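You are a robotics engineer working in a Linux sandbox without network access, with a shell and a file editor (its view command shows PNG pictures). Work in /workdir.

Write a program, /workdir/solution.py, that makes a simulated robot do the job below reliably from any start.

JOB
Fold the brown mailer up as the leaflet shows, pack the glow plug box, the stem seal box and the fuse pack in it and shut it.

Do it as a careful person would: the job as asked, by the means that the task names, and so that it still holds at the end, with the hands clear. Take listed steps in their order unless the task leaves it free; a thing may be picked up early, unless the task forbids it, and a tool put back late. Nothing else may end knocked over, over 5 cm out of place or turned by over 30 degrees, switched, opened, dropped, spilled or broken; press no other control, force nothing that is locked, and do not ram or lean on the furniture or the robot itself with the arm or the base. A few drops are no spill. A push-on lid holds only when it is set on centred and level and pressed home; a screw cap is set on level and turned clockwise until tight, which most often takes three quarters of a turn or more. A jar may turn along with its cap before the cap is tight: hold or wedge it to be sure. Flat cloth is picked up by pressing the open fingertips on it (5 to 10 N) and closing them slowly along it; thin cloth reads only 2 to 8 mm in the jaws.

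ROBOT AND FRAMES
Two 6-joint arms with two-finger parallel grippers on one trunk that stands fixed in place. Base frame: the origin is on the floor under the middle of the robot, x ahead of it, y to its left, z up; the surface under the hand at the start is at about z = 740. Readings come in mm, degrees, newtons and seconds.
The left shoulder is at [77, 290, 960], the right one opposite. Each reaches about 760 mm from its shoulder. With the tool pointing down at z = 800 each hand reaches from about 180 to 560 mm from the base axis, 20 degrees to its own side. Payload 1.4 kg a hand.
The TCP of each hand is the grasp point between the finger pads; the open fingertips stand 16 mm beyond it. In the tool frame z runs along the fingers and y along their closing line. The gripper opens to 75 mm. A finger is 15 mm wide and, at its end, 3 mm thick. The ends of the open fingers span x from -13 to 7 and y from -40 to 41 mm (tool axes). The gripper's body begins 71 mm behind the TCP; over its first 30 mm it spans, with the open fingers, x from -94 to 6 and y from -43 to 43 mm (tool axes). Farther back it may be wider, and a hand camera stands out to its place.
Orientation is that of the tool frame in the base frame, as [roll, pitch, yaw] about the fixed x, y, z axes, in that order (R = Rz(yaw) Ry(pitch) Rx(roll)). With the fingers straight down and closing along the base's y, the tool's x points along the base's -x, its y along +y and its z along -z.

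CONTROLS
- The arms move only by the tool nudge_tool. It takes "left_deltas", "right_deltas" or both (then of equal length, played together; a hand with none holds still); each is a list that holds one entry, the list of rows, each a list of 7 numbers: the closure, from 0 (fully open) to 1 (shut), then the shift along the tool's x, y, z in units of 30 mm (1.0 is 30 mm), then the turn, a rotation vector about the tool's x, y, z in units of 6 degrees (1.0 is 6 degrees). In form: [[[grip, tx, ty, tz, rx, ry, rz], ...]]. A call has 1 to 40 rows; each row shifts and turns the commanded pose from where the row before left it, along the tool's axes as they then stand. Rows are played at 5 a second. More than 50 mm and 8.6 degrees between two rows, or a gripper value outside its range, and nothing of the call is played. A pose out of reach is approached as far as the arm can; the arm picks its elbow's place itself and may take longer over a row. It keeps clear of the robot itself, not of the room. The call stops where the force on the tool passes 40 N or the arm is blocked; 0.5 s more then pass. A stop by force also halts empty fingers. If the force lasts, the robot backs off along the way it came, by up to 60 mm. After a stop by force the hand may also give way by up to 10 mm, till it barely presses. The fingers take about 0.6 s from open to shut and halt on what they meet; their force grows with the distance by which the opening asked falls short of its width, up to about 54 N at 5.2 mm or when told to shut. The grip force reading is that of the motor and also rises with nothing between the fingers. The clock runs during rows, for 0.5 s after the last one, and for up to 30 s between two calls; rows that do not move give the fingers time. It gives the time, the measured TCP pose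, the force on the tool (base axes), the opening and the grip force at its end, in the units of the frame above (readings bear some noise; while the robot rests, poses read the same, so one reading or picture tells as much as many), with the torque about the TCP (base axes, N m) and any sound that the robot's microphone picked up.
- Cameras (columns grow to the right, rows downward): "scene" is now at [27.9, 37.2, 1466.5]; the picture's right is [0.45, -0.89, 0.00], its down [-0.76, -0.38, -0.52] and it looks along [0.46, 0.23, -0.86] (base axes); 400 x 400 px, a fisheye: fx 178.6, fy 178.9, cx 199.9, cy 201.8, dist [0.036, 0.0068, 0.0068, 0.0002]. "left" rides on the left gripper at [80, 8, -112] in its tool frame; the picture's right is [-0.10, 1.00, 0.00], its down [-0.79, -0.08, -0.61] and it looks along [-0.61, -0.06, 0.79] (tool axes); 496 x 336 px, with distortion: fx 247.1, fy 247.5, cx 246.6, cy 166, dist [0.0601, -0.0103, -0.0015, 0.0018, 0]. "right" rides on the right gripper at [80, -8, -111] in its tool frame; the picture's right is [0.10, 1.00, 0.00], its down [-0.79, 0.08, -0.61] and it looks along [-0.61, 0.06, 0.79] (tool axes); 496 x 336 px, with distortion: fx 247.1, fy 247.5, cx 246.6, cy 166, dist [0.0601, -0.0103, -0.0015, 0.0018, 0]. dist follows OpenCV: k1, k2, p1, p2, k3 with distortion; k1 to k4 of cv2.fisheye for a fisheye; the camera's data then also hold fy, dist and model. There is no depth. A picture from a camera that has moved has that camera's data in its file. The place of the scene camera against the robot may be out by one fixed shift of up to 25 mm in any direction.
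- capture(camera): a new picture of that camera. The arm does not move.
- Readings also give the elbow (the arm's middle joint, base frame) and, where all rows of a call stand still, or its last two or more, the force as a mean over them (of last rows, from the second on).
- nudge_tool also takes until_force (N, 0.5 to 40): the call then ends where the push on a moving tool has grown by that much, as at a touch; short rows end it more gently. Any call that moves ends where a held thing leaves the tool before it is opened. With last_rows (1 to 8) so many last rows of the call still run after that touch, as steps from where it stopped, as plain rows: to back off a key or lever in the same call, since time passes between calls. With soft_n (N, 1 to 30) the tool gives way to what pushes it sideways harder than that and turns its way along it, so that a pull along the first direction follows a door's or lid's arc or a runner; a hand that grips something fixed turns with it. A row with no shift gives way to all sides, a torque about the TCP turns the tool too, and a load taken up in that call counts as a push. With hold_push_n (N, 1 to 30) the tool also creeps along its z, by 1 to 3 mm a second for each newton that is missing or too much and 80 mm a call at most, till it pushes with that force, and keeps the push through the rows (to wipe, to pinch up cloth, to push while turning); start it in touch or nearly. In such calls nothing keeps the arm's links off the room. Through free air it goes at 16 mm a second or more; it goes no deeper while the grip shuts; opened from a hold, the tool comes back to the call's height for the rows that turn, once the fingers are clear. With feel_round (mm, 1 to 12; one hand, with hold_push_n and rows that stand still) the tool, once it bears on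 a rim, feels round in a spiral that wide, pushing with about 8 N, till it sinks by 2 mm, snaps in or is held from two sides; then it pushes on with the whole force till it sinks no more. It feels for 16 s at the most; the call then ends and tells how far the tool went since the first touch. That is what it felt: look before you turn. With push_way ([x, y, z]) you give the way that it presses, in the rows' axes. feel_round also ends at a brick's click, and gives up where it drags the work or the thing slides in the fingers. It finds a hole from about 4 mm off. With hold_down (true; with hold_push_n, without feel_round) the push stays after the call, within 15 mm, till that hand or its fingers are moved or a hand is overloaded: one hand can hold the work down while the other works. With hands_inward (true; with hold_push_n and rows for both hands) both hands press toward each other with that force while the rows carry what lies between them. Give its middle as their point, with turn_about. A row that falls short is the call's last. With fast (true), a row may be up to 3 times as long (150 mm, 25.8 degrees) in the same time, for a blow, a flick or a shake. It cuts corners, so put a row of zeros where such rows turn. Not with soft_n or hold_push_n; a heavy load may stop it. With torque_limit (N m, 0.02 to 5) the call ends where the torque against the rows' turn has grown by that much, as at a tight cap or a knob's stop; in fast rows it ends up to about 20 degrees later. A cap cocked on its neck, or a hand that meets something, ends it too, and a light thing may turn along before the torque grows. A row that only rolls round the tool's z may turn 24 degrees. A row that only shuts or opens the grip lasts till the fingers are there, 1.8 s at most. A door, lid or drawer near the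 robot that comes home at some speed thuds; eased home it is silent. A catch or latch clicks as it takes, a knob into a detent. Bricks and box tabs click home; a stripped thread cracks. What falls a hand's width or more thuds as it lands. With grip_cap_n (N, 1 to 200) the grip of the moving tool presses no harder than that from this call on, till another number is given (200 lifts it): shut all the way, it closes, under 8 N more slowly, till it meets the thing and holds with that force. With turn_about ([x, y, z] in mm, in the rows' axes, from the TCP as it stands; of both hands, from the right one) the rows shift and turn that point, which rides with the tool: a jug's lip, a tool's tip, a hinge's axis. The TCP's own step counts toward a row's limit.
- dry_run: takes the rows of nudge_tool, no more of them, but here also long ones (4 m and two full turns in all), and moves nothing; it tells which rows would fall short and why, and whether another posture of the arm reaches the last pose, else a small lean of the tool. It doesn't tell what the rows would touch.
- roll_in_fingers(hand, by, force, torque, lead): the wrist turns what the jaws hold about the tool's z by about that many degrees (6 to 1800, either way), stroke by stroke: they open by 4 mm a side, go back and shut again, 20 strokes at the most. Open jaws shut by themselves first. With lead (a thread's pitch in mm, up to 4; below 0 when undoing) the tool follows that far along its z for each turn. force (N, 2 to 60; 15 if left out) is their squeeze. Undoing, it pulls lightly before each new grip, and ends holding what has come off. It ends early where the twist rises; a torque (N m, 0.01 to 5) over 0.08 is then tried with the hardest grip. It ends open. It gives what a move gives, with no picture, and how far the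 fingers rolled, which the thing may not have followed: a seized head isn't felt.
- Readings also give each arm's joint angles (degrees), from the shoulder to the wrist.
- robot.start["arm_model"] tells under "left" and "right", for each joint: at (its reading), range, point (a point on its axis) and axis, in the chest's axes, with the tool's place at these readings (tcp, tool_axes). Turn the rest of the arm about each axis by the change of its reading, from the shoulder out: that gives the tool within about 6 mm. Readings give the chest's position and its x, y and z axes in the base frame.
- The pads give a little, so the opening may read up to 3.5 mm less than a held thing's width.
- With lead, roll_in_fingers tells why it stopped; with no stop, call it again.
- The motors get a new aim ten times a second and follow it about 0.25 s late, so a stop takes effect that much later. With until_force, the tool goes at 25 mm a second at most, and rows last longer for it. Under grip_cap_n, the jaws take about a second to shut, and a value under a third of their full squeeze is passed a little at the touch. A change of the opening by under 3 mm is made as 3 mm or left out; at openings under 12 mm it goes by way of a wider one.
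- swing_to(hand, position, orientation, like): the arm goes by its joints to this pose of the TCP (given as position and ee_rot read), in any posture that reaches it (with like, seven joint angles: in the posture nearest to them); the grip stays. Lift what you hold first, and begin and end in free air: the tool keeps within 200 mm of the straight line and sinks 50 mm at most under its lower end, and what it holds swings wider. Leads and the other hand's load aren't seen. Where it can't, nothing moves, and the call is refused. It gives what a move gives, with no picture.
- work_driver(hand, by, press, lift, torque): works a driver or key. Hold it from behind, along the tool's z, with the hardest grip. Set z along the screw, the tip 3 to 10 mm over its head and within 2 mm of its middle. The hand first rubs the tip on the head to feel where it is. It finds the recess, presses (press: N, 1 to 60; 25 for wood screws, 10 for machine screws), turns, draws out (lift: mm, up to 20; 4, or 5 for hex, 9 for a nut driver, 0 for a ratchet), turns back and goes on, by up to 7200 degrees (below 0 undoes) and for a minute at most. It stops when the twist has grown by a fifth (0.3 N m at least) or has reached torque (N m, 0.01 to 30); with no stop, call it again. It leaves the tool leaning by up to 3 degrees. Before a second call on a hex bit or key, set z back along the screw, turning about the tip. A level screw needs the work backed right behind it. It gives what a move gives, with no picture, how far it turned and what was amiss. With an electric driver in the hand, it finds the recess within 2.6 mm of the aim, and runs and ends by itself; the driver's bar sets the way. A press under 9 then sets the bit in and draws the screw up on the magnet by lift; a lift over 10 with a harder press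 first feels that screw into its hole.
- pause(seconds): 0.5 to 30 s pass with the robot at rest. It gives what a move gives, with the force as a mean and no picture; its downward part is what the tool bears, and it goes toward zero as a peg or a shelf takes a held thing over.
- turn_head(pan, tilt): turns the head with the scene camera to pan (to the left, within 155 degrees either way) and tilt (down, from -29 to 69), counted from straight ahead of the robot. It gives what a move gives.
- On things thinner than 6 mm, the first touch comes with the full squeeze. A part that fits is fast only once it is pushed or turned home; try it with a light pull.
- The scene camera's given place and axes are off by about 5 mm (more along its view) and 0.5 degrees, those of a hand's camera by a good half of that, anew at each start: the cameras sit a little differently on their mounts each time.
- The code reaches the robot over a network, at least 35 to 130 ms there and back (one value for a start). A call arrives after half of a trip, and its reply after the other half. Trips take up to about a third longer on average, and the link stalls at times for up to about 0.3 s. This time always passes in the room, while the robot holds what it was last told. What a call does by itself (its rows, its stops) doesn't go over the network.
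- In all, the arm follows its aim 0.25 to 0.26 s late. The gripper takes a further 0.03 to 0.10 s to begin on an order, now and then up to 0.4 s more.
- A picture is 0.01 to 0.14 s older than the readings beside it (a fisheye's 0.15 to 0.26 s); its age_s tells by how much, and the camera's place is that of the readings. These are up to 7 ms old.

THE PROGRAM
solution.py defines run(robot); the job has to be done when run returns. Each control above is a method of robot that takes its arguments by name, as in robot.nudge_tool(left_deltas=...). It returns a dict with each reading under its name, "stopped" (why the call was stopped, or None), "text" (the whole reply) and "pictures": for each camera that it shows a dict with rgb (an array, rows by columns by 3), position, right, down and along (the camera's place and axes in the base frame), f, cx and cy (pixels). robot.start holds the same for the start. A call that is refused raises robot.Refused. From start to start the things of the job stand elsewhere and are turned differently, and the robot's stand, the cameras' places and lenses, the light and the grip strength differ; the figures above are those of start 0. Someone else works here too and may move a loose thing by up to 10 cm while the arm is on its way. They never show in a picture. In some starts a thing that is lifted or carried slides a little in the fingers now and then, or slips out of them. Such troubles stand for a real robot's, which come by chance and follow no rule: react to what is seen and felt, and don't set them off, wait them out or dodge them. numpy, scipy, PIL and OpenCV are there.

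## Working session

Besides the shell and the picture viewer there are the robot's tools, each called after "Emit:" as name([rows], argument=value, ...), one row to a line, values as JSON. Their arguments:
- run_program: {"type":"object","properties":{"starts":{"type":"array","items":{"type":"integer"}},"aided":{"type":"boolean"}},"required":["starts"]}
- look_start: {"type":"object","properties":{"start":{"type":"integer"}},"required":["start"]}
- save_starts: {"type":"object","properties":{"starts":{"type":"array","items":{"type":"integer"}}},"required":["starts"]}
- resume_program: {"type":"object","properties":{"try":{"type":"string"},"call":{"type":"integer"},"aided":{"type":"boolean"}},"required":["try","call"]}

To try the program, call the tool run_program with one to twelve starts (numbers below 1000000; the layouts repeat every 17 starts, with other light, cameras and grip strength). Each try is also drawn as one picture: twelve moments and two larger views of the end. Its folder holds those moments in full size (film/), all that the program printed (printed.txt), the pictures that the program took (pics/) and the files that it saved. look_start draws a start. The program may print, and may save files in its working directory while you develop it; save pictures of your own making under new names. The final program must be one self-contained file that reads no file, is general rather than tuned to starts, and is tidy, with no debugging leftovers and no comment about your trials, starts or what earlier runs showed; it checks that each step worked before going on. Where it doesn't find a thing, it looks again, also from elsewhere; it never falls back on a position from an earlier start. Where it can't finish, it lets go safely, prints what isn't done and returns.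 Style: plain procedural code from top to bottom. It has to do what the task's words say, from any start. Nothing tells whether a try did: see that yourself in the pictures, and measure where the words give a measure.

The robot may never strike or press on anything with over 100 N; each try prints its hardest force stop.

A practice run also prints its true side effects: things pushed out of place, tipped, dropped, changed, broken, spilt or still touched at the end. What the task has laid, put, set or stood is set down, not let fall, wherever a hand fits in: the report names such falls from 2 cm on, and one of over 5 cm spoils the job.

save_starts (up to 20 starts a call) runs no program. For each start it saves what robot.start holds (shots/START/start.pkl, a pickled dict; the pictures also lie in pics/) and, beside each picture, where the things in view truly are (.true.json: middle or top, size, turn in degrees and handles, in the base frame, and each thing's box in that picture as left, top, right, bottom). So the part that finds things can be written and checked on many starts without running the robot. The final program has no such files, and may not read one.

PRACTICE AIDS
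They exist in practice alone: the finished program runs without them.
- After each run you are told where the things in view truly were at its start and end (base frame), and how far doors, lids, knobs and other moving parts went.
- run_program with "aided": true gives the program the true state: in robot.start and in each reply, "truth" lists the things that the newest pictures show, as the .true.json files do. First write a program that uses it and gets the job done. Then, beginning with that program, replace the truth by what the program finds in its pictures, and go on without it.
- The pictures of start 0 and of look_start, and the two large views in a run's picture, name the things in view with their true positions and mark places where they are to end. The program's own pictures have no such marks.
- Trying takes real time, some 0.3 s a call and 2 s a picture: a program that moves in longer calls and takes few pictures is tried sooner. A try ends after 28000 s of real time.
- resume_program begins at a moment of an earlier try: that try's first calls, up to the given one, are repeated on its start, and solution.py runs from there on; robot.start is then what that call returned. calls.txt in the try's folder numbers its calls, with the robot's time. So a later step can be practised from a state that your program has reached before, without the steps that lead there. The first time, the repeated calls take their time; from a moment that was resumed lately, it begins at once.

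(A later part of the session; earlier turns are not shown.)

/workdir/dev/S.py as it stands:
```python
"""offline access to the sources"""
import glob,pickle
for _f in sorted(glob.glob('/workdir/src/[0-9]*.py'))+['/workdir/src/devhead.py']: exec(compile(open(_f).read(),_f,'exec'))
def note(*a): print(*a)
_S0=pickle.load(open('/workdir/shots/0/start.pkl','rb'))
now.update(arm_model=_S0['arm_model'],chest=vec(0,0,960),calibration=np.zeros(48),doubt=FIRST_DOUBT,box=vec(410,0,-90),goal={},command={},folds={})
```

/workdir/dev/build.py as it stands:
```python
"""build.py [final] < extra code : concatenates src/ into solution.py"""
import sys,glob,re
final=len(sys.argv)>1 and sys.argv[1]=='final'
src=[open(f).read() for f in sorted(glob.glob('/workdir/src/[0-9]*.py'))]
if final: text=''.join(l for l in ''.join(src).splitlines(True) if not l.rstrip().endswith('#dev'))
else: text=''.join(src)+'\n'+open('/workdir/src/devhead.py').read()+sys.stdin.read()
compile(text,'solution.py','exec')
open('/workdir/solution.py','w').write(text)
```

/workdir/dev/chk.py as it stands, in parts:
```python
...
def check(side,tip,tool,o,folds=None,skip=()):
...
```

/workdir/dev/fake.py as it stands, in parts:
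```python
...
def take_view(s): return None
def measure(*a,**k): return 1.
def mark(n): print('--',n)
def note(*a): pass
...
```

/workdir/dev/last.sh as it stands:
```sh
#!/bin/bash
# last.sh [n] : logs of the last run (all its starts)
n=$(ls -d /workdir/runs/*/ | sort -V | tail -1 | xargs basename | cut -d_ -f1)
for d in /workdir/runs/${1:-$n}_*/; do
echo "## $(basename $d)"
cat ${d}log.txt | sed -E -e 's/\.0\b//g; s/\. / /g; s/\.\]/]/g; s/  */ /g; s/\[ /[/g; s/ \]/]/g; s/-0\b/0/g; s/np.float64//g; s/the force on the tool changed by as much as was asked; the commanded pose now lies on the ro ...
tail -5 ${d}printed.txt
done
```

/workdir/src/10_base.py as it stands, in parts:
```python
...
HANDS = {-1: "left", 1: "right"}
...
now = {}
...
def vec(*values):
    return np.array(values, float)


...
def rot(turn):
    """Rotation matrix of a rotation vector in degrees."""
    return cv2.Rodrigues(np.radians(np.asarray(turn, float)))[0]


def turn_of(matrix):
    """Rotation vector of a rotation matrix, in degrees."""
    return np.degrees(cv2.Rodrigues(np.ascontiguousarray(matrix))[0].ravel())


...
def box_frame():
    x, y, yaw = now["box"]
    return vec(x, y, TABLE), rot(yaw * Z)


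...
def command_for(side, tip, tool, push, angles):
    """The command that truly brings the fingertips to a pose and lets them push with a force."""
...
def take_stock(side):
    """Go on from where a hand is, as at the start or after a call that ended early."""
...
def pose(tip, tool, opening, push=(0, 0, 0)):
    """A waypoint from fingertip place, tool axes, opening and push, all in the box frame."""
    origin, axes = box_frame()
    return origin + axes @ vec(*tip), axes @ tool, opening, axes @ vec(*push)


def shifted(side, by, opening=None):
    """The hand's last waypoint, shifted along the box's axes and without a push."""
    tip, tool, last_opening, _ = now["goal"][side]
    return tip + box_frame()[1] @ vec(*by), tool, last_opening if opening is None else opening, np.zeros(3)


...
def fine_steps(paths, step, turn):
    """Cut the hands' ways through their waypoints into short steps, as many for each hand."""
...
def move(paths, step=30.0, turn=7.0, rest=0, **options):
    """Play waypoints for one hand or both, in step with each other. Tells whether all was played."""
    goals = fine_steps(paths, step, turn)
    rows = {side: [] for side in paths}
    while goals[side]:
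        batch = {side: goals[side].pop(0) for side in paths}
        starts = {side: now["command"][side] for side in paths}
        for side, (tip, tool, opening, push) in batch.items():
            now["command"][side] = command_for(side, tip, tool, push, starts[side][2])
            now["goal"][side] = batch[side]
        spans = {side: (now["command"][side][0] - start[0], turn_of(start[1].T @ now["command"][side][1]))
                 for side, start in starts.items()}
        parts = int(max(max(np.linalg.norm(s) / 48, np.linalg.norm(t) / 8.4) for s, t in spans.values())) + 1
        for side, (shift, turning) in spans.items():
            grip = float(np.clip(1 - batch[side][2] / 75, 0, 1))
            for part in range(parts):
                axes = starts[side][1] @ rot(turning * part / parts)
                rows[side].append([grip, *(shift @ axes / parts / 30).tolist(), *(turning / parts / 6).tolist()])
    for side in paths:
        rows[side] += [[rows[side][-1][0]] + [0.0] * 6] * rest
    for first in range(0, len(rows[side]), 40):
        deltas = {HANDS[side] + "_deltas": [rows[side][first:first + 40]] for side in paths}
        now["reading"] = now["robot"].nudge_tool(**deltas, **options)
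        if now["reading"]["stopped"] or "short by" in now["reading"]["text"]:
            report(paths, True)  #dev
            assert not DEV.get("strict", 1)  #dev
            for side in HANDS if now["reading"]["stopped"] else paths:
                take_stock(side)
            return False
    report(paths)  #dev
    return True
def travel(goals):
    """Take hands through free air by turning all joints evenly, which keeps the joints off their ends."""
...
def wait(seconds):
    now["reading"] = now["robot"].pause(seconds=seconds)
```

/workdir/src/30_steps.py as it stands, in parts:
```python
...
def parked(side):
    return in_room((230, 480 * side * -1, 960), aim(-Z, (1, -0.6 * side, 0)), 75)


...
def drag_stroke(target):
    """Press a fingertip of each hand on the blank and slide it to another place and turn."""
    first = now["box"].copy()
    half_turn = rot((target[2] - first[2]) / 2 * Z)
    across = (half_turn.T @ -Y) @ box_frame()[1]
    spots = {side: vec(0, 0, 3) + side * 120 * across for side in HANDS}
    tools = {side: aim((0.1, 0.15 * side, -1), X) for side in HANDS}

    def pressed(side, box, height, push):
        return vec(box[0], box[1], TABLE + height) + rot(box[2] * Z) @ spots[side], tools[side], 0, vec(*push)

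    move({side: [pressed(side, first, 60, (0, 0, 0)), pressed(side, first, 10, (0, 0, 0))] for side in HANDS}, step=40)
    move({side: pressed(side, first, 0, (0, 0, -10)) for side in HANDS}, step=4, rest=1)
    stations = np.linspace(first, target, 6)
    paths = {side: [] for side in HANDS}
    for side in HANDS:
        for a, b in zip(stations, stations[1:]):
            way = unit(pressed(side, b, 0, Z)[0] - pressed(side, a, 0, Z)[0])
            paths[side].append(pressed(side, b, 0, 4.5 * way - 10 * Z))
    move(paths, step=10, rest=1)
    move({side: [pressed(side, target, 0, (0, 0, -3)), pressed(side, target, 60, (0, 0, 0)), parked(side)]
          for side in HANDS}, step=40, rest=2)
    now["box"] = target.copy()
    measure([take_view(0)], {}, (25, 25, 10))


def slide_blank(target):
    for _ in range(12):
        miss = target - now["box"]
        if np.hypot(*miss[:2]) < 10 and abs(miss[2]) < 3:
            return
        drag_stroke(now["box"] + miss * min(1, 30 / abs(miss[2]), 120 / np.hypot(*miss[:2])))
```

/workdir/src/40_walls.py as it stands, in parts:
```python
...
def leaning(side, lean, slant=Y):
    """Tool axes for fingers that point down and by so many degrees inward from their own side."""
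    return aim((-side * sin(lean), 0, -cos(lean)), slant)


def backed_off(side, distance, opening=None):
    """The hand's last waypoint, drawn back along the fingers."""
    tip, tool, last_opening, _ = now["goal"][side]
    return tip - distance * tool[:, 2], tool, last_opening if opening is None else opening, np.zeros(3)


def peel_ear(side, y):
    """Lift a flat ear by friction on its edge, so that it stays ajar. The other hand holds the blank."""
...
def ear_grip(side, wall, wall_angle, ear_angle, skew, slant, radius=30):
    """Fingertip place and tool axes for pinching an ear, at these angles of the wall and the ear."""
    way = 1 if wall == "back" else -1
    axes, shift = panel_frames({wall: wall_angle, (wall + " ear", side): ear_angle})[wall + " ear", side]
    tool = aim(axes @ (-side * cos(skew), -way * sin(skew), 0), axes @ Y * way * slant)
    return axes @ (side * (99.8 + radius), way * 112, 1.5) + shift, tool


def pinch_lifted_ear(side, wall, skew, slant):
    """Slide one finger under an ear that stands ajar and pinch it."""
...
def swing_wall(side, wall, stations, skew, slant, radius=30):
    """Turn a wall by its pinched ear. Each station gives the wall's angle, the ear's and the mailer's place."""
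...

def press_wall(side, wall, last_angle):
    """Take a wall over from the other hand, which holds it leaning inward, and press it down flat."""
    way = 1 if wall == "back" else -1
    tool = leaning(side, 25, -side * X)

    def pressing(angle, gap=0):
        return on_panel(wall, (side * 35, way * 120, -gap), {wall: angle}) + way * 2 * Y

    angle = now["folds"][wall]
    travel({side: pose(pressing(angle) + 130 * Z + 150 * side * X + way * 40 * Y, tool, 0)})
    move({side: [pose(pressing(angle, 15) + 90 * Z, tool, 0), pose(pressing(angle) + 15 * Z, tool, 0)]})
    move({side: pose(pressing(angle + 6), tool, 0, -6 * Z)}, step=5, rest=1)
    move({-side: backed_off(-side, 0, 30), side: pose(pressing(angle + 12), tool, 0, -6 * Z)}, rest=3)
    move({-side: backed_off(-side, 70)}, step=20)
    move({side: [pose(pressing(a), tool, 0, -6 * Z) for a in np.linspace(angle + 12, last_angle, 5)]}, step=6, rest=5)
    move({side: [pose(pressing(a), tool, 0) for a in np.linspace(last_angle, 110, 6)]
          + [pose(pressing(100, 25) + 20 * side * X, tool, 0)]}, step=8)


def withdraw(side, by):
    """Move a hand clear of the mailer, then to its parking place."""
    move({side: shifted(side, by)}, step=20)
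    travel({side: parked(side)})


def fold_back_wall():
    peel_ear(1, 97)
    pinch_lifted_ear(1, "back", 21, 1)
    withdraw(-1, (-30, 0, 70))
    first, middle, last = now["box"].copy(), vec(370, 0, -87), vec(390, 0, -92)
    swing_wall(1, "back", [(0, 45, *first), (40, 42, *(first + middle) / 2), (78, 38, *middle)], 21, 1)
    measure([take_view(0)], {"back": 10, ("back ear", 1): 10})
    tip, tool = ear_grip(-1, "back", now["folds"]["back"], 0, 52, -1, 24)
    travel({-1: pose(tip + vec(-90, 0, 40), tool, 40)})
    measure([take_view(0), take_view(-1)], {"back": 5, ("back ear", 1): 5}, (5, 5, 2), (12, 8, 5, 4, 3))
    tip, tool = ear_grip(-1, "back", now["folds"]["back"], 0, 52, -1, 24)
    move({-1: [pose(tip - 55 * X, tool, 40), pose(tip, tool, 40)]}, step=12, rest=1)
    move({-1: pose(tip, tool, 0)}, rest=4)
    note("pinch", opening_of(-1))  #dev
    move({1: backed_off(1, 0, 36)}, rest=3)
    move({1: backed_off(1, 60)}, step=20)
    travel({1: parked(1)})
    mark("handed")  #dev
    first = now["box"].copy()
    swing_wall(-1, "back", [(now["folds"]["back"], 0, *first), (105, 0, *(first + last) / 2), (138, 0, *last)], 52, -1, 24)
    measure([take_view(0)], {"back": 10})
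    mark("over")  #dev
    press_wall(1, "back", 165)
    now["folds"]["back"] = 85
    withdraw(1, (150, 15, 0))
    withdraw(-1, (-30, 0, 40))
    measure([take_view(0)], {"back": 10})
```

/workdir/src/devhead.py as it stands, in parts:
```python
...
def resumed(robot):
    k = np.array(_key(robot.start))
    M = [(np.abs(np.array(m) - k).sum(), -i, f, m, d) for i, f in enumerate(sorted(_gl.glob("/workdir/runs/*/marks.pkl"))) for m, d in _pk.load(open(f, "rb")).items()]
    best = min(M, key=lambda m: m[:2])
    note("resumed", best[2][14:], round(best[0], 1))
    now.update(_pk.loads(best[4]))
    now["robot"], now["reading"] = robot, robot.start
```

Emit:
resume_program(try="027_start0", call=50, aided=true)

```text
start 0: the program crashed; ended at 89 s after 0 calls; force stops 0; side effects: none; picture: runs/033_start0/film.png
truly, at the start (base frame, mm): brown mailer middle [425.0, 25.0, 741.0], turned -102.0 degrees; glow plug box middle [462.0, 378.0, 748.0], turned -87.0 degrees; brown mailer inside top [428.0, 24.0, 743.0], turned -102.0 degrees; stem seal box middle [365.0, -343.0, 748.0], turned 170.0 degrees; fuse pack middle [514.0, -360.0, 748.0], turned 35.0 degrees; brown mailer right inner wall middle [380.0, -190.0, 741.0], turned to 0.0 degrees (shut 90.0, open 0.0); brown mailer right wall top middle [388.0, -151.0, 741.0], turned to 0.0 degrees (shut 90.0, open 0.0); brown mailer left front ear middle [356.0, 170.0, 741.0], turned to -0.0 degrees (shut 90.0, open 0.0); brown mailer front wall middle [329.0, 45.0, 741.0], turned to 0.0 degrees (shut 90.0, open 0.0); brown mailer right outer wall middle [396.0, -112.0, 741.0], turned to 0.0 degrees (shut 90.0, open 0.0); brown mailer right front ear middle [304.0, -80.0, 741.0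], turned to -0.0 degrees (shut 90.0, open 0.0); brown mailer left outer wall middle [453.0, 162.0, 741.0], turned to 0.0 degrees (shut 90.0, open 0.0); brown mailer right back ear middle [493.0, -120.0, 741.0], turned to 0.0 degrees (shut 90.0, open 0.0); brown mailer left wall top middle [461.0, 201.0, 741.0], turned to 0.0 degrees (shut 90.0, open 0.0); brown mailer left inner wall middle [469.0, 239.0, 741.0], turned to 0.0 degrees (shut 90.0, open 0.0); brown mailer left back ear middle [545.0, 130.0, 741.0], turned to 0.0 degrees (shut 90.0, open 0.0)
truly, at the end (base frame, mm): brown mailer middle [380.0, -14.0, 742.0], turned -97.0 degrees; glow plug box middle [462.0, 378.0, 748.0], turned -87.0 degrees; brown mailer inside top [384.0, -14.0, 743.0], turned -97.0 degrees; stem seal box middle [365.0, -343.0, 748.0], turned 170.0 degrees; fuse pack middle [514.0, -360.0, 748.0], turned 35.0 degrees; brown mailer right inner wall middle [353.0, -231.0, 742.0], turned to 0.0 degrees (shut 90.0, open 0.0); brown mailer right wall top middle [358.0, -192.0, 742.0], turned to 0.1 degrees (shut 90.0, open 0.0); brown mailer left inner wall middle [408.0, 204.0, 742.0], turned to 0.0 degrees (shut 90.0, open 0.0); brown mailer right outer wall middle [363.0, -153.0, 741.0], turned to -0.0 degrees (shut 90.0, open 0.0); brown mailer right front ear middle [268.0, -128.0, 742.0], turned to 0.0 degrees (shut 90.0, open 0.0); brown mailer left front ear middle [301.0, 125.0, 742.0], turned to 0.0 degrees (shut 90.0, open 0.0)
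truly, parts that move: brown mailer right inner wall turns from 90 (shut) to 0 (open) degrees: 0 at the start, 0 to 0 on the way, 0 at the end; brown mailer right wall top turns from 90 (shut) to 0 (open) degrees: 0 at the start, 0 to 0.1 on the way, 0.1 at the end; brown mailer left front ear turns from 90 (shut) to 0 (open) degrees: -0 at the start, -0 to -0 on the way, 0 at the end; brown mailer front wall turns from 90 (shut) to 0 (open) degrees: 0 at the start, 0 to 0 on the way, 0 at the end; brown mailer right outer wall turns from 90 (shut) to 0 (open) degrees: 0 at the start, 0 to 0 on the way, -0 at the end; brown mailer right front ear turns from 90 (shut) to 0 (open) degrees: -0 at the start, -0 to -0 on the way, 0 at the end; brown mailer left outer wall turns from 90 (shut) to 0 (open) degrees: 0 at the start, 0 to 0 on the way, 0 at the end; brown mailer right back ear turns from 90 (shut) to 0 (open) degrees: 0 at the start, 0 to 0 on the way, 0 at the end
Traceback (most recent call last):
  File "solution.py", line 802, in run
    slide_blank(vec(355,0,-103));mark('placed')
    ~~~~~~~~~~~^^^^^^^^^^^^^^^^^
  File "solution.py", line 634, in slide_blank
    drag_stroke(now["box"] + miss * min(1, 30 / abs(miss[2]), 120 / np.hypot(*miss[:2])))
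    ~~~~~~~~~~~^^^^^^^^^^^^^^^^^^^^^^^^^^^^^^^^^^^^^^^^^^^^^^^^^^^^^^^^^^^^^^^^^^^^^^^^^^
  File "solution.py", line 614, in drag_stroke
    move({side: [pressed(side, first, 60, (0, 0, 0)), pressed(side, first, 10, (0, 0, 0))] for side in HANDS}, step=40)
    ~~~~^^^^^^^^^^^^^^^^^^^^^^^^^^^^^^^^^^^^^^^^^^^^^^^^^^^^^^^^^^^^^^^^^^^^^^^^^^^^^^^^^^^^^^^^^^^^^^^^^^^^^^^^^^^^^^^
  File "solution.py", line 197, in move
    while goals[side]:
                ^^^^
UnboundLocalError: cannot access local variable 'side' where it is not associated with a value
```

```bash
cd /workdir && dev/last.sh | grep -v "peel_ear\|travel\|drag_"
```

```text
## 033_start0
resumed 027_start0/marks.pkl 0.7
    ~~~~^^^^^^^^^^^^^^^^^^^^^^^^^^^^^^^^^^^^^^^^^^^^^^^^^^^^^^^^^^^^^^^^^^^^^^^^^^^^^^^^^^^^^^^^^^^^^^^^^^^^^^^^^^^^^^^
  File "solution.py", line 197, in move
    while goals[side]:
                ^^^^
UnboundLocalError: cannot access local variable 'side' where it is not associated with a value
```

```bash
cd /workdir && python3 - <<'E'
s=open('src/10_base.py').read()
a=s.index('    goals = fine_steps(paths, step, turn)');b=s.index('        now["reading"] = now["robot"].nudge_tool')
s=s[:a]+'''    goals = fine_steps(paths, step, turn)
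    rows = {side: [] for side in paths}
    for batch in zip(*goals.values()):
        starts = {side: now["command"][side] for side in paths}
        for side, goal in zip(goals, batch):
            now["goal"][side] = goal
            now["command"][side] = command_for(side, goal[0], goal[1], goal[3], starts[side][2])
        spans = {side: (now["command"][side][0] - start[0], turn_of(start[1].T @ now["command"][side][1]))
                 for side, start in starts.items()}
        parts = int(max(max(np.linalg.norm(s) / 48, np.linalg.norm(t) / 8.4) for s, t in spans.values())) + 1
        for side, (shift, turning) in spans.items():
            grip = float(np.clip(1 - now["goal"][side][2] / 75, 0, 1))
            for part in range(parts):
                axes = starts[side][1] @ rot(turning * part / parts)
                rows[side].append([grip, *(shift @ axes / parts / 30).tolist(), *(turning / parts / 6).tolist()])
    for own in rows.values():
        own += [[own[-1][0]] + [0.0] * 6] * rest
    for first in range(0, max(map(len, rows.values())), 40):
        deltas = {HANDS[side] + "_deltas": [own[first:first + 40]] for side, own in rows.items()}
'''+s[b:]
open('src/10_base.py','w').write(s)
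E
cd dev && python3 - <<'E'
from S import *
class R:
    def nudge_tool(s,**k): print({a:len(b[0]) for a,b in k.items()});return dict(_S0,stopped=None,text='')
import S
_S0=S._S0
S.report=lambda *a:None
now.update(robot=R(),reading=_S0)
for s in HANDS: take_stock(s)
move({s:parked(s) for s in HANDS},step=5,rest=2);travel({1:pose((100,0,100),leaning(1,20),0)})
E
```

```text
{'left_deltas': 40, 'right_deltas': 40}
{'left_deltas': 36, 'right_deltas': 36}
{'right_deltas': 15}
```

```bash
cd /workdir && python3 dev/build.py <<'E'
def run(robot):
    resumed(robot)
    slide_blank(vec(355,0,-103));mark('placed')
    fold_back_wall()
    mark('back')
E
```

```text
(no output)
```

Emit:
resume_program(try="027_start0", call=50, aided=true)

```text
start 0: the program ran to its end; ended at 188 s after 43 calls; force stops 0; side effects: none; picture: runs/034_start0/film.png
truly, at the start (base frame, mm): brown mailer middle [425.0, 25.0, 741.0], turned -102.0 degrees; glow plug box middle [462.0, 378.0, 748.0], turned -87.0 degrees; brown mailer inside top [428.0, 24.0, 743.0], turned -102.0 degrees; stem seal box middle [365.0, -343.0, 748.0], turned 170.0 degrees; fuse pack middle [514.0, -360.0, 748.0], turned 35.0 degrees; brown mailer right inner wall middle [380.0, -190.0, 741.0], turned to 0.0 degrees (shut 90.0, open 0.0); brown mailer right wall top middle [388.0, -151.0, 741.0], turned to 0.0 degrees (shut 90.0, open 0.0); brown mailer left front ear middle [356.0, 170.0, 741.0], turned to -0.0 degrees (shut 90.0, open 0.0); brown mailer front wall middle [329.0, 45.0, 741.0], turned to 0.0 degrees (shut 90.0, open 0.0); brown mailer right outer wall middle [396.0, -112.0, 741.0], turned to 0.0 degrees (shut 90.0, open 0.0); brown mailer right front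 ear middle [304.0, -80.0, 741.0], turned to -0.0 degrees (shut 90.0, open 0.0); brown mailer left outer wall middle [453.0, 162.0, 741.0], turned to 0.0 degrees (shut 90.0, open 0.0); brown mailer right back ear middle [493.0, -120.0, 741.0], turned to 0.0 degrees (shut 90.0, open 0.0); brown mailer left wall top middle [461.0, 201.0, 741.0], turned to 0.0 degrees (shut 90.0, open 0.0); brown mailer left inner wall middle [469.0, 239.0, 741.0], turned to 0.0 degrees (shut 90.0, open 0.0); brown mailer left back ear middle [545.0, 130.0, 741.0], turned to 0.0 degrees (shut 90.0, open 0.0)
truly, at the end (base frame, mm): brown mailer middle [298.0, 11.0, 741.0], turned -103.0 degrees; glow plug box middle [462.0, 378.0, 748.0], turned -87.0 degrees; brown mailer inside top [302.0, 10.0, 743.0], turned -103.0 degrees; stem seal box middle [365.0, -343.0, 748.0], turned 170.0 degrees; fuse pack middle [514.0, -360.0, 748.0], turned 35.0 degrees; brown mailer left inner wall middle [346.0, 225.0, 742.0], turned to 0.0 degrees (shut 90.0, open 0.0); brown mailer right inner wall middle [250.0, -202.0, 743.0], turned to 1.1 degrees (shut 90.0, open 0.0); brown mailer left wall top middle [338.0, 187.0, 742.0], turned to -0.0 degrees (shut 90.0, open 0.0); brown mailer right lid wing middle [363.0, -126.0, 871.0], turned to 0.0 degrees (shut 90.0, open 0.0); brown mailer left front ear middle [232.0, 157.0, 743.0], turned to 1.2 degrees (shut 90.0, open 0.0); brown mailer right wall top middle [259.0, -164.0, 742.0], turned to 1.0 degrees (shut 90.0, open 0.0); brown mailer left outer wall middle [329.0, 148.0, 742.0], turned to 0.0 degrees (shut 90.0, open 0.0); brown mailer right back ear middle [334.0, -127.0, 777.0], turned to 9.5 degrees (shut 90.0, open 0.0); brown mailer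 left lid wing middle [415.0, 107.0, 871.0], turned to 0.0 degrees (shut 90.0, open 0.0); brown mailer right outer wall middle [268.0, -125.0, 741.0], turned to -0.0 degrees (shut 90.0, open 0.0); brown mailer left back ear middle [395.0, 120.0, 776.0], turned to -0.6 degrees (shut 90.0, open 0.0)
truly, parts that move: brown mailer right inner wall turns from 90 (shut) to 0 (open) degrees: 0 at the start, 0 to 1.1 on the way, 1.1 at the end; brown mailer right wall top turns from 90 (shut) to 0 (open) degrees: 0 at the start, 0 to 1.3 on the way, 1 at the end; brown mailer left front ear turns from 90 (shut) to 0 (open) degrees: -0 at the start, -0 to 1.2 on the way, 1.2 at the end; brown mailer front wall turns from 90 (shut) to 0 (open) degrees: 0 at the start, 0 to 1.6 on the way, 1 at the end; brown mailer right outer wall turns from 90 (shut) to 0 (open) degrees: 0 at the start, -3 to 0.1 on the way, -0 at the end; brown mailer right front ear turns from 90 (shut) to 0 (open) degrees: -0 at the start, -0 to -0 on the way, 0 at the end; brown mailer left outer wall turns from 90 (shut) to 0 (open) degrees: 0 at the start, -0.7 to 0 on the way, 0 at the end; brown mailer right back ear turns from 90 (shut) to 0 (open) degrees: 0 at the start, -0.4 to 47.6 on the way, 9.5 at the end
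```

```bash
cd /workdir && dev/last.sh | grep -v "peel_ear\|travel\|drag_"
```

```text
## 034_start0
resumed 027_start0/marks.pkl 0.7
measured [361.5 -2.9 -100.1] {} 212 of 359
=== MARK placed t 100.9 box(368,-6,-100) 
118 pinch_lifted r[160 111 18] e[3 -1 2] F[1 5 -2] o24 | box(368,-6,-100) Rbe=21
122 pinch_lifted r[121 111 24] e[0 -1 1] F[1 2 -1] o2 | box(368,-6,-100) Rbe=45
pinch 2.1
123 withdraw l[-41 100 67] e[-1 3 -6] F[0 -1 2] o0 | box(368,-6,-100) Rbe=45
133 swing_wall r[121 47 55] e[-3 -7 0] F[0 1 -3] o2 | box(377,8,-93 z2 t1) B=73 Rbe=32
measured [373.3 11.2 -92.2] {'back': 73, 'back ear+': 37} 224 of 283
measured [373.1 9.4 -92.5] {'back': 74, 'back ear+': 37} 470 of 616
140 fold_back_wa l[-126 72 47] e[-2 -3 -3] F[1 -1 1] o40 | box(378,8,-92 z2 t1) B=73 Rbe=33
142 fold_back_wa l[-126 72 46] e[-2 -3 -4] F[1 -3 0] o2 | box(378,7,-92 z2 t1) B=73 Rbe=33
pinch 2.1
144 fold_back_wa r[127 60 56] e[-1 -2 1] F[-1 0 -2] o36 | box(378,7,-92 z2 t2) B=72 Rbe=22
145 fold_back_wa r[175 43 85] e[1 5 2] F[0 -2 2] o36 | box(378,7,-92 z2 t2) B=72 Rbe=22
=== MARK handed t 149.8 box(378,7,-92 z3 t2) B=72 F=2 Rbe=22
155 swing_wall l[-122 19 36] e[2 -5 1] F[1 0 -4] o2 | box(380,-6,-93 z6 t2) B=134 Rbe=5
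measured [376.2 -1.9 -93] {'back': 132} 163 of 258
=== MARK over t 156 box(382,-5,-93 z5 t1) B=134 Rbe=2
163 press_wall r[38 20 63] e[3 -6 2] F[0 0 -2] o0 | box(383,-5,-93 z5 t1) B=135 Ro=-3
165 press_wall r[39 23 43] e[4 2 1] F[0 -1 -3] o0 | box(380,-5,-94 z2 t1) B=135
166 press_wall l[-126 32 34] e[0 -3 -1] F[0 1 -2] o30 r[42 14 35] e[7 -3 -2] F[-4 2 -1] o0 | box(323,3,-104) B=102 Rbe=8
168 press_wall l[-172 -3 71] e[-2 4 -1] F[-1 0 2] o30 | box(322,3,-104) B=102 Rbe=9
170 press_wall r[42 5 16] e[7 -3 -2] F[-1 0 -2] o0 | box(308,5,-105) B=101 Rbe=9
174 press_wall r[55 81 65] e[0 2 2] F[-1 5 -1] o0 | box(298,11,-103) B=76 Rbe=10
177 withdraw r[208 94 61] e[3 -1 -2] F[0 -4 2] o0 | box(298,11,-103) B=76 Rbe=10
183 withdraw l[-202 -5 111] e[-2 2 -1] F[0 -2 2] o30 | box(298,11,-103) B=76
measured [356.3 1.7 -95.3] {'back': 92} 62 of 208
=== MARK back t 187.7 box(298,11,-103) Rbe=10
```

```bash
cd /workdir && grep -n pause runs/034_start0/calls.txt | tail -4; python3 dev/build.py <<'E'
def run(robot):
    resumed(robot)
    b=now['box'].copy();th=now['folds']['back']
    for hold in (0,15,30,60,120):
        swing_wall(-1,'back',[(th,0,*b),(105,0,*b),(140,0,*b)],52,-1,24)
        for _ in range(hold//15): wait(15)
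        th=84
        swing_wall(-1,'back',[(140,0,*b),(105,0,*b),(th,0,*b)],52,-1,24)
        move({-1:backed_off(-1,0,36)},rest=4);note('hold',hold)
        move({-1:backed_off(-1,0,0)},rest=4)
E
```

```text
56:56 100.9 s pause
77:77 149.8 s pause
80:80 156.0 s pause
93:93 187.7 s pause
```

Emit:
resume_program(try="034_start0", call=77, aided=true)

```text
start 0: the program ran to its end; ended at 453 s after 35 calls; force stops 0; side effects: parts mailer left back ear is still touched; picture: runs/035_start0/film.png
truly, at the start (base frame, mm): brown mailer middle [425.0, 25.0, 741.0], turned -102.0 degrees; glow plug box middle [462.0, 378.0, 748.0], turned -87.0 degrees; brown mailer inside top [428.0, 24.0, 743.0], turned -102.0 degrees; stem seal box middle [365.0, -343.0, 748.0], turned 170.0 degrees; fuse pack middle [514.0, -360.0, 748.0], turned 35.0 degrees; brown mailer right inner wall middle [380.0, -190.0, 741.0], turned to 0.0 degrees (shut 90.0, open 0.0); brown mailer right wall top middle [388.0, -151.0, 741.0], turned to 0.0 degrees (shut 90.0, open 0.0); brown mailer left front ear middle [356.0, 170.0, 741.0], turned to -0.0 degrees (shut 90.0, open 0.0); brown mailer front wall middle [329.0, 45.0, 741.0], turned to 0.0 degrees (shut 90.0, open 0.0); brown mailer right outer wall middle [396.0, -112.0, 741.0], turned to 0.0 degrees (shut 90.0, open 0.0); brown mailer right front ear middle [304.0, -80.0, 741.0], turned to -0.0 degrees (shut 90.0, open 0.0); brown mailer left outer wall middle [453.0, 162.0, 741.0], turned to 0.0 degrees (shut 90.0, open 0.0); brown mailer right back ear middle [493.0, -120.0, 741.0], turned to 0.0 degrees (shut 90.0, open 0.0); brown mailer left wall top middle [461.0, 201.0, 741.0], turned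 to 0.0 degrees (shut 90.0, open 0.0); brown mailer left inner wall middle [469.0, 239.0, 741.0], turned to 0.0 degrees (shut 90.0, open 0.0); brown mailer left back ear middle [545.0, 130.0, 741.0], turned to 0.0 degrees (shut 90.0, open 0.0)
truly, at the end (base frame, mm): brown mailer middle [386.0, 0.0, 742.0], turned -89.0 degrees; glow plug box middle [462.0, 378.0, 748.0], turned -87.0 degrees; brown mailer inside top [390.0, 0.0, 743.0], turned -89.0 degrees; stem seal box middle [365.0, -343.0, 748.0], turned 170.0 degrees; fuse pack middle [514.0, -360.0, 748.0], turned 35.0 degrees; brown mailer left back ear middle [450.0, 129.0, 776.0], turned to -2.8 degrees (shut 90.0, open 0.0); brown mailer left lid wing middle [458.0, 121.0, 874.0], turned to 0.0 degrees (shut 90.0, open 0.0); brown mailer left outer wall middle [383.0, 140.0, 742.0], turned to 0.2 degrees (shut 90.0, open 0.0); brown mailer left inner wall middle [381.0, 219.0, 742.0], turned to 0.3 degrees (shut 90.0, open 0.0); brown mailer back wall middle [451.0, 1.0, 778.0], turned to 84.0 degrees (shut 90.0, open 0.0); brown mailer lid middle [461.0, 2.0, 874.0], turned to 0.5 degrees (shut 90.0, open 0.0); brown mailer left front ear middle [287.0, 125.0, 743.0], turned to 1.2 degrees (shut 90.0, open 0.0); brown mailer tuck flap middle [470.0, 3.0, 966.0], turned to 0.0 degrees (shut 90.0, open 0.0); brown mailer front wall middle [288.0, -2.0, 742.0], turned to 1.0 degrees (shut 90.0, open 0.0); brown mailer right lid wing middle [464.0, -117.0, 875.0], turned to 0.0 degrees (shut 90.0, open 0.0); brown mailer right back ear middle [453.0, -126.0, 777.0], turned to 2.4 degrees (shut 90.0, open 0.0)
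truly, parts that move: brown mailer right inner wall turns from 90 (shut) to 0 (open) degrees: 0 at the start, 0 to 0 on the way, 0 at the end; brown mailer right wall top turns from 90 (shut) to 0 (open) degrees: 0 at the start, 0 to 0.1 on the way, 0.1 at the end; brown mailer left front ear turns from 90 (shut) to 0 (open) degrees: -0 at the start, -0 to 7.7 on the way, 1.2 at the end; brown mailer front wall turns from 90 (shut) to 0 (open) degrees: 0 at the start, 0 to 1.6 on the way, 1 at the end; brown mailer right outer wall turns from 90 (shut) to 0 (open) degrees: 0 at the start, 0 to 0.1 on the way, 0.1 at the end; brown mailer right front ear turns from 90 (shut) to 0 (open) degrees: -0 at the start, -0 to -0 on the way, 0 at the end; brown mailer left outer wall turns from 90 (shut) to 0 (open) degrees: 0 at the start, -1.1 to 9.2 on the way, 0.2 at the end; brown mailer right back ear turns from 90 (shut) to 0 (open) degrees: 0 at the start, -6.3 to 47.6 on the way, 2.4 at the end
```

```bash
cd /workdir && dev/last.sh | cut -c1-110
```

```text
## 035_start0
resumed 034_start0/marks.pkl 0.7
155 swing_wall l[-122 18 35] e[2 -5 1] F[1 1 -5] o2 | box(365,1,-92 z11 t4) B=135 Lbe=-2 Rbe=4
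160 swing_wall l[-125 67 52] e[-1 0 0] F[-1 4 -1] o2 | box(378,5,-93 z6 t3) B=81 F=2 Rbe=13
162 run l[-126 67 51] e[-2 0 -1] F[-1 4 -1] o36 | box(376,5,-92) B=67 Lbe=2 Rbe=13
hold 0
163 run l[-124 66 55] e[0 -1 3] F[0 4 -3] o2 | box(384,-3,-88 z4 t2) B=83 Lbe=-4 Lfe=2 Lo=2 Rbe=13
168 swing_wall l[-120 21 42] e[3 -2 8] F[1 3 -8] o2 | box(387,-6,-87 z24 t12) B=137 Lbe=-12 Lfe=8 Lo=9
189 swing_wall l[-123 72 56] e[0 5 4] F[-1 3 -3] o2 | box(386,3,-92 z3 t1) B=85 Rbe=2
191 run l[-124 69 54] e[0 2 2] F[0 2 -1] o36 | box(386,3,-92) B=79 Rbe=2
hold 15
193 run l[-124 68 54] e[0 2 2] F[0 3 -3] o2 | box(384,2,-90) B=84 Rbe=3
198 swing_wall l[-122 21 39] e[2 -2 5] F[2 1 -8] o2 | box(379,-1,-91 z11 t5) B=138 Lbe=-4 Lfe=2 Lo=3 Rbe=-3
234 swing_wall l[-123 69 55] e[0 2 3] F[-1 3 -1] o2 | box(384,1,-90) B=85 Rbe=2
236 run l[-123 69 54] e[0 2 2] F[0 0 -2] o36 | box(384,1,-90) B=79 Rbe=2
hold 30
238 run l[-123 68 54] e[0 1 2] F[-2 4 -1] o2 | box(385,1,-89) B=84 Lbe=-2 Rbe=2
243 swing_wall l[-121 21 39] e[3 -2 5] F[3 1 -8] o2 | box(380,-1,-90 z11 t5) B=138 Lbe=-5 Lfe=3 Lo=4 Rbe=-3
310 swing_wall l[-123 69 55] e[1 3 3] F[0 3 -2] o2 | box(386,0,-89) B=85 Lbe=-2 Rbe=2
312 run l[-124 69 54] e[0 2 2] F[-1 0 -1] o36 | box(386,0,-89) B=79 Rbe=2
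hold 60
314 run l[-124 68 53] e[0 2 2] F[0 3 -1] o2 | box(386,0,-89) B=84 Lbe=-3 Rbe=2
319 swing_wall l[-122 22 39] e[2 -1 5] F[1 1 -7] o2 | box(383,-1,-89 z13 t6) B=138 Lbe=-6 Lfe=4 Lo=4 Rbe=-3
449 swing_wall l[-124 70 55] e[0 3 3] F[-1 4 -3] o2 | box(386,1,-90) B=84 Lbe=-2 Rbe=2
451 run l[-124 69 53] e[-1 2 1] F[0 3 -1] o36 | box(386,1,-90) B=79 Rbe=2
hold 120
453 run l[-124 69 53] e[-1 2 1] F[0 -1 -1] o2 | box(386,0,-89) B=84 Lbe=-3 Rbe=2
```

```bash
cd /workdir
cd dev && cat > t.py <<'E'
from chk import *
for bx,yaw in ((450,-85),(470,-85),(470,-78),(490,-85)):
  for skew,phi in ((42,45),(48,50),(48,58)):
    now['box']=vec(bx,0,yaw);s=''
    tip,tool=ear_grip(1,'front',0,phi,skew,-1,28)
    ac=tool[:,1]*np.sign(tool[0,1])
    for p in (vec(175,tip[1],30)-12*ac,vec(166,tip[1],7)-12*ac,vec(140,tip[1],8)-12*ac,tip):
        o=check(1,p,tool,24);P=o['P']@box_frame()[1].T+box_frame()[0];n=P[(abs(P[:,1])<200)]
        s+=f" | m{o['m']}j{o['j']} z{o['z']} zt{o['zt']} x{o['x']}/{n[:,0].min():.0f}"
    print(bx,yaw,skew,phi,s)
for skew in (42,48,54):
  for bx,yaw in ((370,-92),(390,-96)):
    s='';now['box']=vec(bx,0,yaw)
    for th,phi in ((125,0),(130,0),(135,0),(135,-8)):
        tip,tool=ear_grip(1,'front',th,phi,skew,-1,28)
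        o=check(1,tip,tool,3,{'back':77,'front':th,('front ear',1):phi},['front',('front ear',1)])
        h=[x for x in o['hits'] if x[1][:5] not in('outer','inner','top+','front')]
        s+=f" | {th} m{o['m']}j{o['j']} z{o['z']}"+(f" {h[0][1]}{h[0][0]}{h[0][2]}" if h and h[0][0]<12 else '')
    print(skew,bx,yaw,s)
E
python3 t.py
```

```text
450 -85 42 45  | m12j2 z31 zt25 x184/184 | m13j2 z8 zt2 x183/183 | m13j2 z9 zt3 x181/181 | m13j2 z13 zt8 x180/180
450 -85 48 50  | m8j2 z21 zt25 x166/181 | m5j3 z-2 zt2 x166/180 | m4j3 z-1 zt3 x163/178 | m7j3 z6 zt10 x162/177
450 -85 48 58  | m8j2 z23 zt25 x164/181 | m9j2 z0 zt2 x164/180 | m10j2 z1 zt3 x161/178 | m10j2 z12 zt14 x160/176
470 -85 42 45  | m17j2 z31 zt25 x204/204 | m18j2 z8 zt2 x203/203 | m17j2 z9 zt3 x201/201 | m17j2 z13 zt8 x200/200
470 -85 48 50  | m12j2 z21 zt25 x186/201 | m11j3 z-2 zt2 x186/200 | m10j3 z-1 zt3 x183/198 | m12j3 z6 zt10 x182/197
470 -85 48 58  | m12j2 z23 zt25 x184/201 | m13j2 z0 zt2 x184/200 | m14j2 z1 zt3 x181/198 | m14j2 z12 zt14 x180/196
470 -78 42 45  | m27j2 z31 zt25 x230/360 | m27j2 z8 zt2 x228/340 | m25j2 z9 zt3 x222/222 | m25j2 z13 zt8 x220/220
470 -78 48 50  | m21j2 z21 zt25 x225/335 | m21j2 z-2 zt2 x223/247 | m20j2 z-1 zt3 x218/218 | m19j2 z6 zt10 x215/215
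470 -78 48 58  | m20j2 z23 zt25 x222/323 | m20j2 z0 zt2 x220/234 | m19j2 z1 zt3 x215/217 | m19j2 z12 zt14 x212/214
490 -85 42 45  | m22j2 z31 zt25 x224/224 | m22j2 z8 zt2 x223/223 | m22j2 z9 zt3 x221/221 | m22j2 z13 zt8 x220/220
490 -85 48 50  | m17j2 z21 zt25 x206/221 | m17j3 z-2 zt2 x206/220 | m15j3 z-1 zt3 x203/218 | m17j3 z6 zt10 x202/217
490 -85 48 58  | m17j2 z23 zt25 x204/221 | m18j2 z0 zt2 x204/220 | m18j2 z1 zt3 x201/218 | m19j2 z12 zt14 x200/216
42 370 -92  | 125 m24j5 z3 | 130 m24j5 z-2 wing+6cam | 135 m24j3 z-7 wing+1cam | 135 m12j5 z8 wing+1cam
42 390 -96  | 125 m18j5 z3 | 130 m19j5 z-2 wing+6cam | 135 m20j5 z-7 wing+1cam | 135 m6j5 z8 wing+1cam
48 370 -92  | 125 m22j5 z13 | 130 m23j5 z8 wing+6cam | 135 m21j3 z2 wing+0cam | 135 m12j5 z17 wing+0cam
48 390 -96  | 125 m17j5 z13 | 130 m18j5 z8 wing+6cam | 135 m19j5 z2 wing+0cam | 135 m7j5 z17 wing+0cam
54 370 -92  | 125 m21j5 z23 | 130 m21j5 z17 wing+6cam | 135 m18j3 z11 wing+1cam | 135 m11j5 z26 wing+0cam
54 390 -96  | 125 m16j5 z23 | 130 m17j5 z17 wing+6cam | 135 m18j5 z11 wing+1cam | 135 m7j5 z26 wing+0cam
```

```bash
cd /workdir && python3 - <<'E'
s=open('src/40_walls.py').read()
a=s.index('def press_wall');b=s.index('def withdraw')
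s=s[:a]+s[b:]
a=s.index('    mark("handed")')
s=s[:a]+'''    mark("handed")  #dev
    first = now["box"].copy()
    swing_wall(-1, "back", [(now["folds"]["back"], 0, *first), (105, 0, *(first + last) / 2), (136, 0, *last)], 52, -1, 24)
    wait(15)
    swing_wall(-1, "back", [(136, 0, *last), (105, 0, *last), (82, 0, *last)], 52, -1, 24)
    let_go(-1)
    measure([take_view(0)], {"back": 10, ("back ear", 1): 15})


def let_go(side):
    move({side: backed_off(side, 0, 36)}, rest=3)
    move({side: shifted(side, (side * 60, 0, 10))}, step=20)
    withdraw(side, (side * 40, -30, 50))


def fold_front_wall():
    slide_blank(vec(470, 0, -79))
    peel_ear(1, -97)
    pinch_lifted_ear(1, "front", 43, -1)
    withdraw(-1, (-60, 0, 70))
    first, last = now["box"].copy(), vec(385, 0, -90)
    swing_wall(1, "front", [(0, 45, *first), (30, 36, *first), (65, 14, *(first + last) / 2), (100, 0, *last),
                            (131, -6, *last)], 43, -1)
    wait(15)
    swing_wall(1, "front", [(131, -6, *last), (105, 0, *last), (80, 3, *last)], 43, -1)
    let_go(1)
    measure([take_view(0)], {"front": 10, "back": 5})
'''
s=s.replace("vec(390, 0, -92)","vec(400, 0, -86)")
open('src/40_walls.py','w').write(s)
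s=open('src/30_steps.py').read()
s=s.replace('''    spots = {side: vec(0, 0, 3) + side * 120 * across for side in HANDS}
''','''    spots = {side: 3 * Z + side * (215 * X if now["folds"] else 120 * across) for side in HANDS}
''')
open('src/30_steps.py','w').write(s)
E
cd dev && cat > t.py <<'E'
from fake import *
start((355,0,-103));fold_back_wall();mark('front');fold_front_wall()
E
python3 t.py
```

```text
pinch_lifted_ear:55  r z11
withdraw:77  l m13j3
fold_back_wall:88  l m13j3
fold_back_wall:96  r m13j3
-- handed
swing_wall:70  l z7
withdraw:77  l m13j3
-- front
drag_stroke:71  l m13j3 r m13j3
pinch_lifted_ear:55  r z6
pinch_lifted_ear:57  r z6
withdraw:77  l m13j3
swing_wall:70  r z9
swing_wall:70  r z10
withdraw:77  r m13j3
```

```bash
cd /workdir && python3 dev/build.py <<'E'
def run(robot):
    resumed(robot)
    fold_back_wall()
    mark('back')
    fold_front_wall()
    mark('front')
E
```

```text
(no output)
```

Emit:
resume_program(try="034_start0", call=56, aided=true)

```text
start 0: the program ran to its end; ended at 261 s after 55 calls; force stops 0; side effects: none; picture: runs/036_start0/film.png
truly, at the start (base frame, mm): brown mailer middle [425.0, 25.0, 741.0], turned -102.0 degrees; glow plug box middle [462.0, 378.0, 748.0], turned -87.0 degrees; brown mailer inside top [428.0, 24.0, 743.0], turned -102.0 degrees; stem seal box middle [365.0, -343.0, 748.0], turned 170.0 degrees; fuse pack middle [514.0, -360.0, 748.0], turned 35.0 degrees; brown mailer right inner wall middle [380.0, -190.0, 741.0], turned to 0.0 degrees (shut 90.0, open 0.0); brown mailer right wall top middle [388.0, -151.0, 741.0], turned to 0.0 degrees (shut 90.0, open 0.0); brown mailer left front ear middle [356.0, 170.0, 741.0], turned to -0.0 degrees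 (shut 90.0, open 0.0); brown mailer front wall middle [329.0, 45.0, 741.0], turned to 0.0 degrees (shut 90.0, open 0.0); brown mailer right outer wall middle [396.0, -112.0, 741.0], turned to 0.0 degrees (shut 90.0, open 0.0); brown mailer right front ear middle [304.0, -80.0, 741.0], turned to -0.0 degrees (shut 90.0, open 0.0); brown mailer left outer wall middle [453.0, 162.0, 741.0], turned to 0.0 degrees (shut 90.0, open 0.0); brown mailer right back ear middle [493.0, -120.0, 741.0], turned to 0.0 degrees (shut 90.0, open 0.0); brown mailer left wall top middle [461.0, 201.0, 741.0], turned to 0.0 degrees (shut 90.0, open 0.0); brown mailer left inner wall middle [469.0, 239.0, 741.0], turned to 0.0 degrees (shut 90.0, open 0.0); brown mailer left back ear middle [545.0, 130.0, 741.0], turned to 0.0 degrees (shut 90.0, open 0.0)
truly, at the end (base frame, mm): brown mailer middle [394.0, -3.0, 741.0], turned -94.0 degrees; glow plug box middle [462.0, 378.0, 748.0], turned -87.0 degrees; brown mailer inside top [398.0, -3.0, 743.0], turned -94.0 degrees; stem seal box middle [365.0, -343.0, 748.0], turned 170.0 degrees; fuse pack middle [514.0, -360.0, 748.0], turned 35.0 degrees; brown mailer right inner wall middle [381.0, -221.0, 742.0], turned to 0.0 degrees (shut 90.0, open 0.0); brown mailer left inner wall middle [408.0, 216.0, 742.0], turned to 0.0 degrees (shut 90.0, open 0.0); brown mailer right wall top middle [383.0, -182.0, 742.0], turned to 0.0 degrees (shut 90.0, open 0.0); brown mailer left front ear middle [332.0, 129.0, 776.0], turned to 0.7 degrees (shut 90.0, open 0.0); brown mailer left wall top middle [405.0, 177.0, 742.0], turned to -0.0 degrees (shut 90.0, open 0.0); brown mailer right outer wall middle [385.0, -142.0, 742.0], turned to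 0.1 degrees (shut 90.0, open 0.0)
truly, parts that move: brown mailer right inner wall turns from 90 (shut) to 0 (open) degrees: 0 at the start, 0 to 1.1 on the way, 0 at the end; brown mailer right wall top turns from 90 (shut) to 0 (open) degrees: 0 at the start, -0.1 to 1 on the way, 0 at the end; brown mailer left front ear turns from 90 (shut) to 0 (open) degrees: -0 at the start, -0 to 0.9 on the way, 0.7 at the end; brown mailer front wall turns from 90 (shut) to 0 (open) degrees: 0 at the start, 0 to 127.2 on the way, 75.2 at the end; brown mailer right outer wall turns from 90 (shut) to 0 (open) degrees: 0 at the start, 0 to 2.4 on the way, 0.1 at the end; brown mailer right front ear turns from 90 (shut) to 0 (open) degrees: -0 at the start, -4.7 to 47.1 on the way, 5.3 at the end; brown mailer left outer wall turns from 90 (shut) to 0 (open) degrees: 0 at the start, -1.3 to 0 on the way, 0 at the end; brown mailer right back ear turns from 90 (shut) to 0 (open) degrees: 0 at the start, 0 to 48.1 on the way, 11.4 at the end
```

```bash
cd /workdir && dev/last.sh | grep -v "travel\|drag_\|withdraw" | tail -n +18 | cut -c1-150
```

```text
144 fold_back_wa r[126 58 56] e[0 -3 1] F[0 0 -1] o36 | box(380,6,-92 z3 t2) B=72 Rbe=22
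145 fold_back_wa r[174 41 84] e[2 5 1] F[1 -3 2] o36 | box(380,6,-92 z3 t2) B=72 Rbe=22
=== MARK handed t 150 box(380,6,-92 z3 t2) B=71 F=2 Rbe=22
154 swing_wall l[-122 20 37] e[2 -5 0] F[1 0 -2] o2 | box(388,-6,-88 z5 t1) B=132 Lbe=2 Rbe=5
174 swing_wall l[-126 69 50] e[-2 0 -2] F[0 4 -1] o2 | box(408,-3,-85 z5 t2) B=80 Rbe=11
176 let_go l[-125 68 50] e[-2 -1 -1] F[-1 -1 0] o36 | box(407,-3,-85) B=73 Rbe=11
177 let_go l[-184 69 59] e[0 1 -2] F[0 0 1] o36 | box(407,-3,-85) B=73
measured [405.2 0.6 -85.3] {'back': 74, 'back ear+': 30} 234 of 296
=== MARK back t 183.3 box(407,-3,-85) 
measured [463.6 -1.1 -81.2] {} 219 of 321
199 peel_ear r[152 -99 49] e[2 -2 2] F[-1 4 -1] o30 l[-14 -97 47] e[-4 0 2] F[2 2 0] o0 | box(464,-5,-81) B=70 Rbe=11
200 peel_ear r[151 -98 9] e[1 -1 2] F[0 1 -1] o30 l[-13 -97 9] e[-3 0 1] F[0 1 -3] o0 | box(464,-5,-81) B=70 Rbe=11
202 peel_ear r[153 -96 1] e[3 1 0] F[1 2 -8] o30 l[-16 -98 0] e[-6 -1 -3] F[4 3 -15] o0 | box(464,-5,-81) B=70 Rbe=11
204 peel_ear r[137 -97 3] e[-5 0 2] F[-10 1 -4] o31 | box(464,-5,-81) B=70 Rbe=11
208 peel_ear r[119 -97 44] e[1 0 0] F[-10 -1 -7] o31 | box(464,-5,-81) B=70 Rbe=11 Rfe=47
210 peel_ear r[153 -96 53] e[0 1 -1] F[2 -4 2] o30 | box(464,-5,-81) B=70 Rbe=11 Rfe=20
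213 pinch_lifted r[160 -117 15] e[3 -5 0] F[-15 14 -17] o24 | box(465,-4,-81) B=70 Rbe=11 Rfe=19
216 pinch_lifted r[121 -112 27] e[0 0 5] F[-3 4 -1] o2 | box(467,0,-79) B=70 Rbe=11 Rfe=44
pinch 2.1
231 swing_wall r[128 -27 46] e[-1 3 5] F[1 2 -3] o2 | box(406,-3,-94 z2 t1) B=69 F=127 Rbe=11 Rfe=-2
251 swing_wall r[130 -71 53] e[0 -3 1] F[0 -1 2] o2 | box(393,-3,-93 z5 t2) B=69 F=82 Rbe=11 Rfe=5 Ro=2
253 let_go r[129 -70 54] e[0 -2 3] F[-1 -2 2] o36 | box(394,-3,-94) B=68 F=75 Rbe=11 Rfe=5
254 let_go r[191 -64 64] e[2 5 2] F[1 2 -1] o36 | box(394,-3,-94) B=68 F=75 Rbe=11 Rfe=5
measured [391 0.1 -93.2] {'front': 74, 'back': 70} 225 of 321
=== MARK front t 260.5 box(394,-3,-94) 
```

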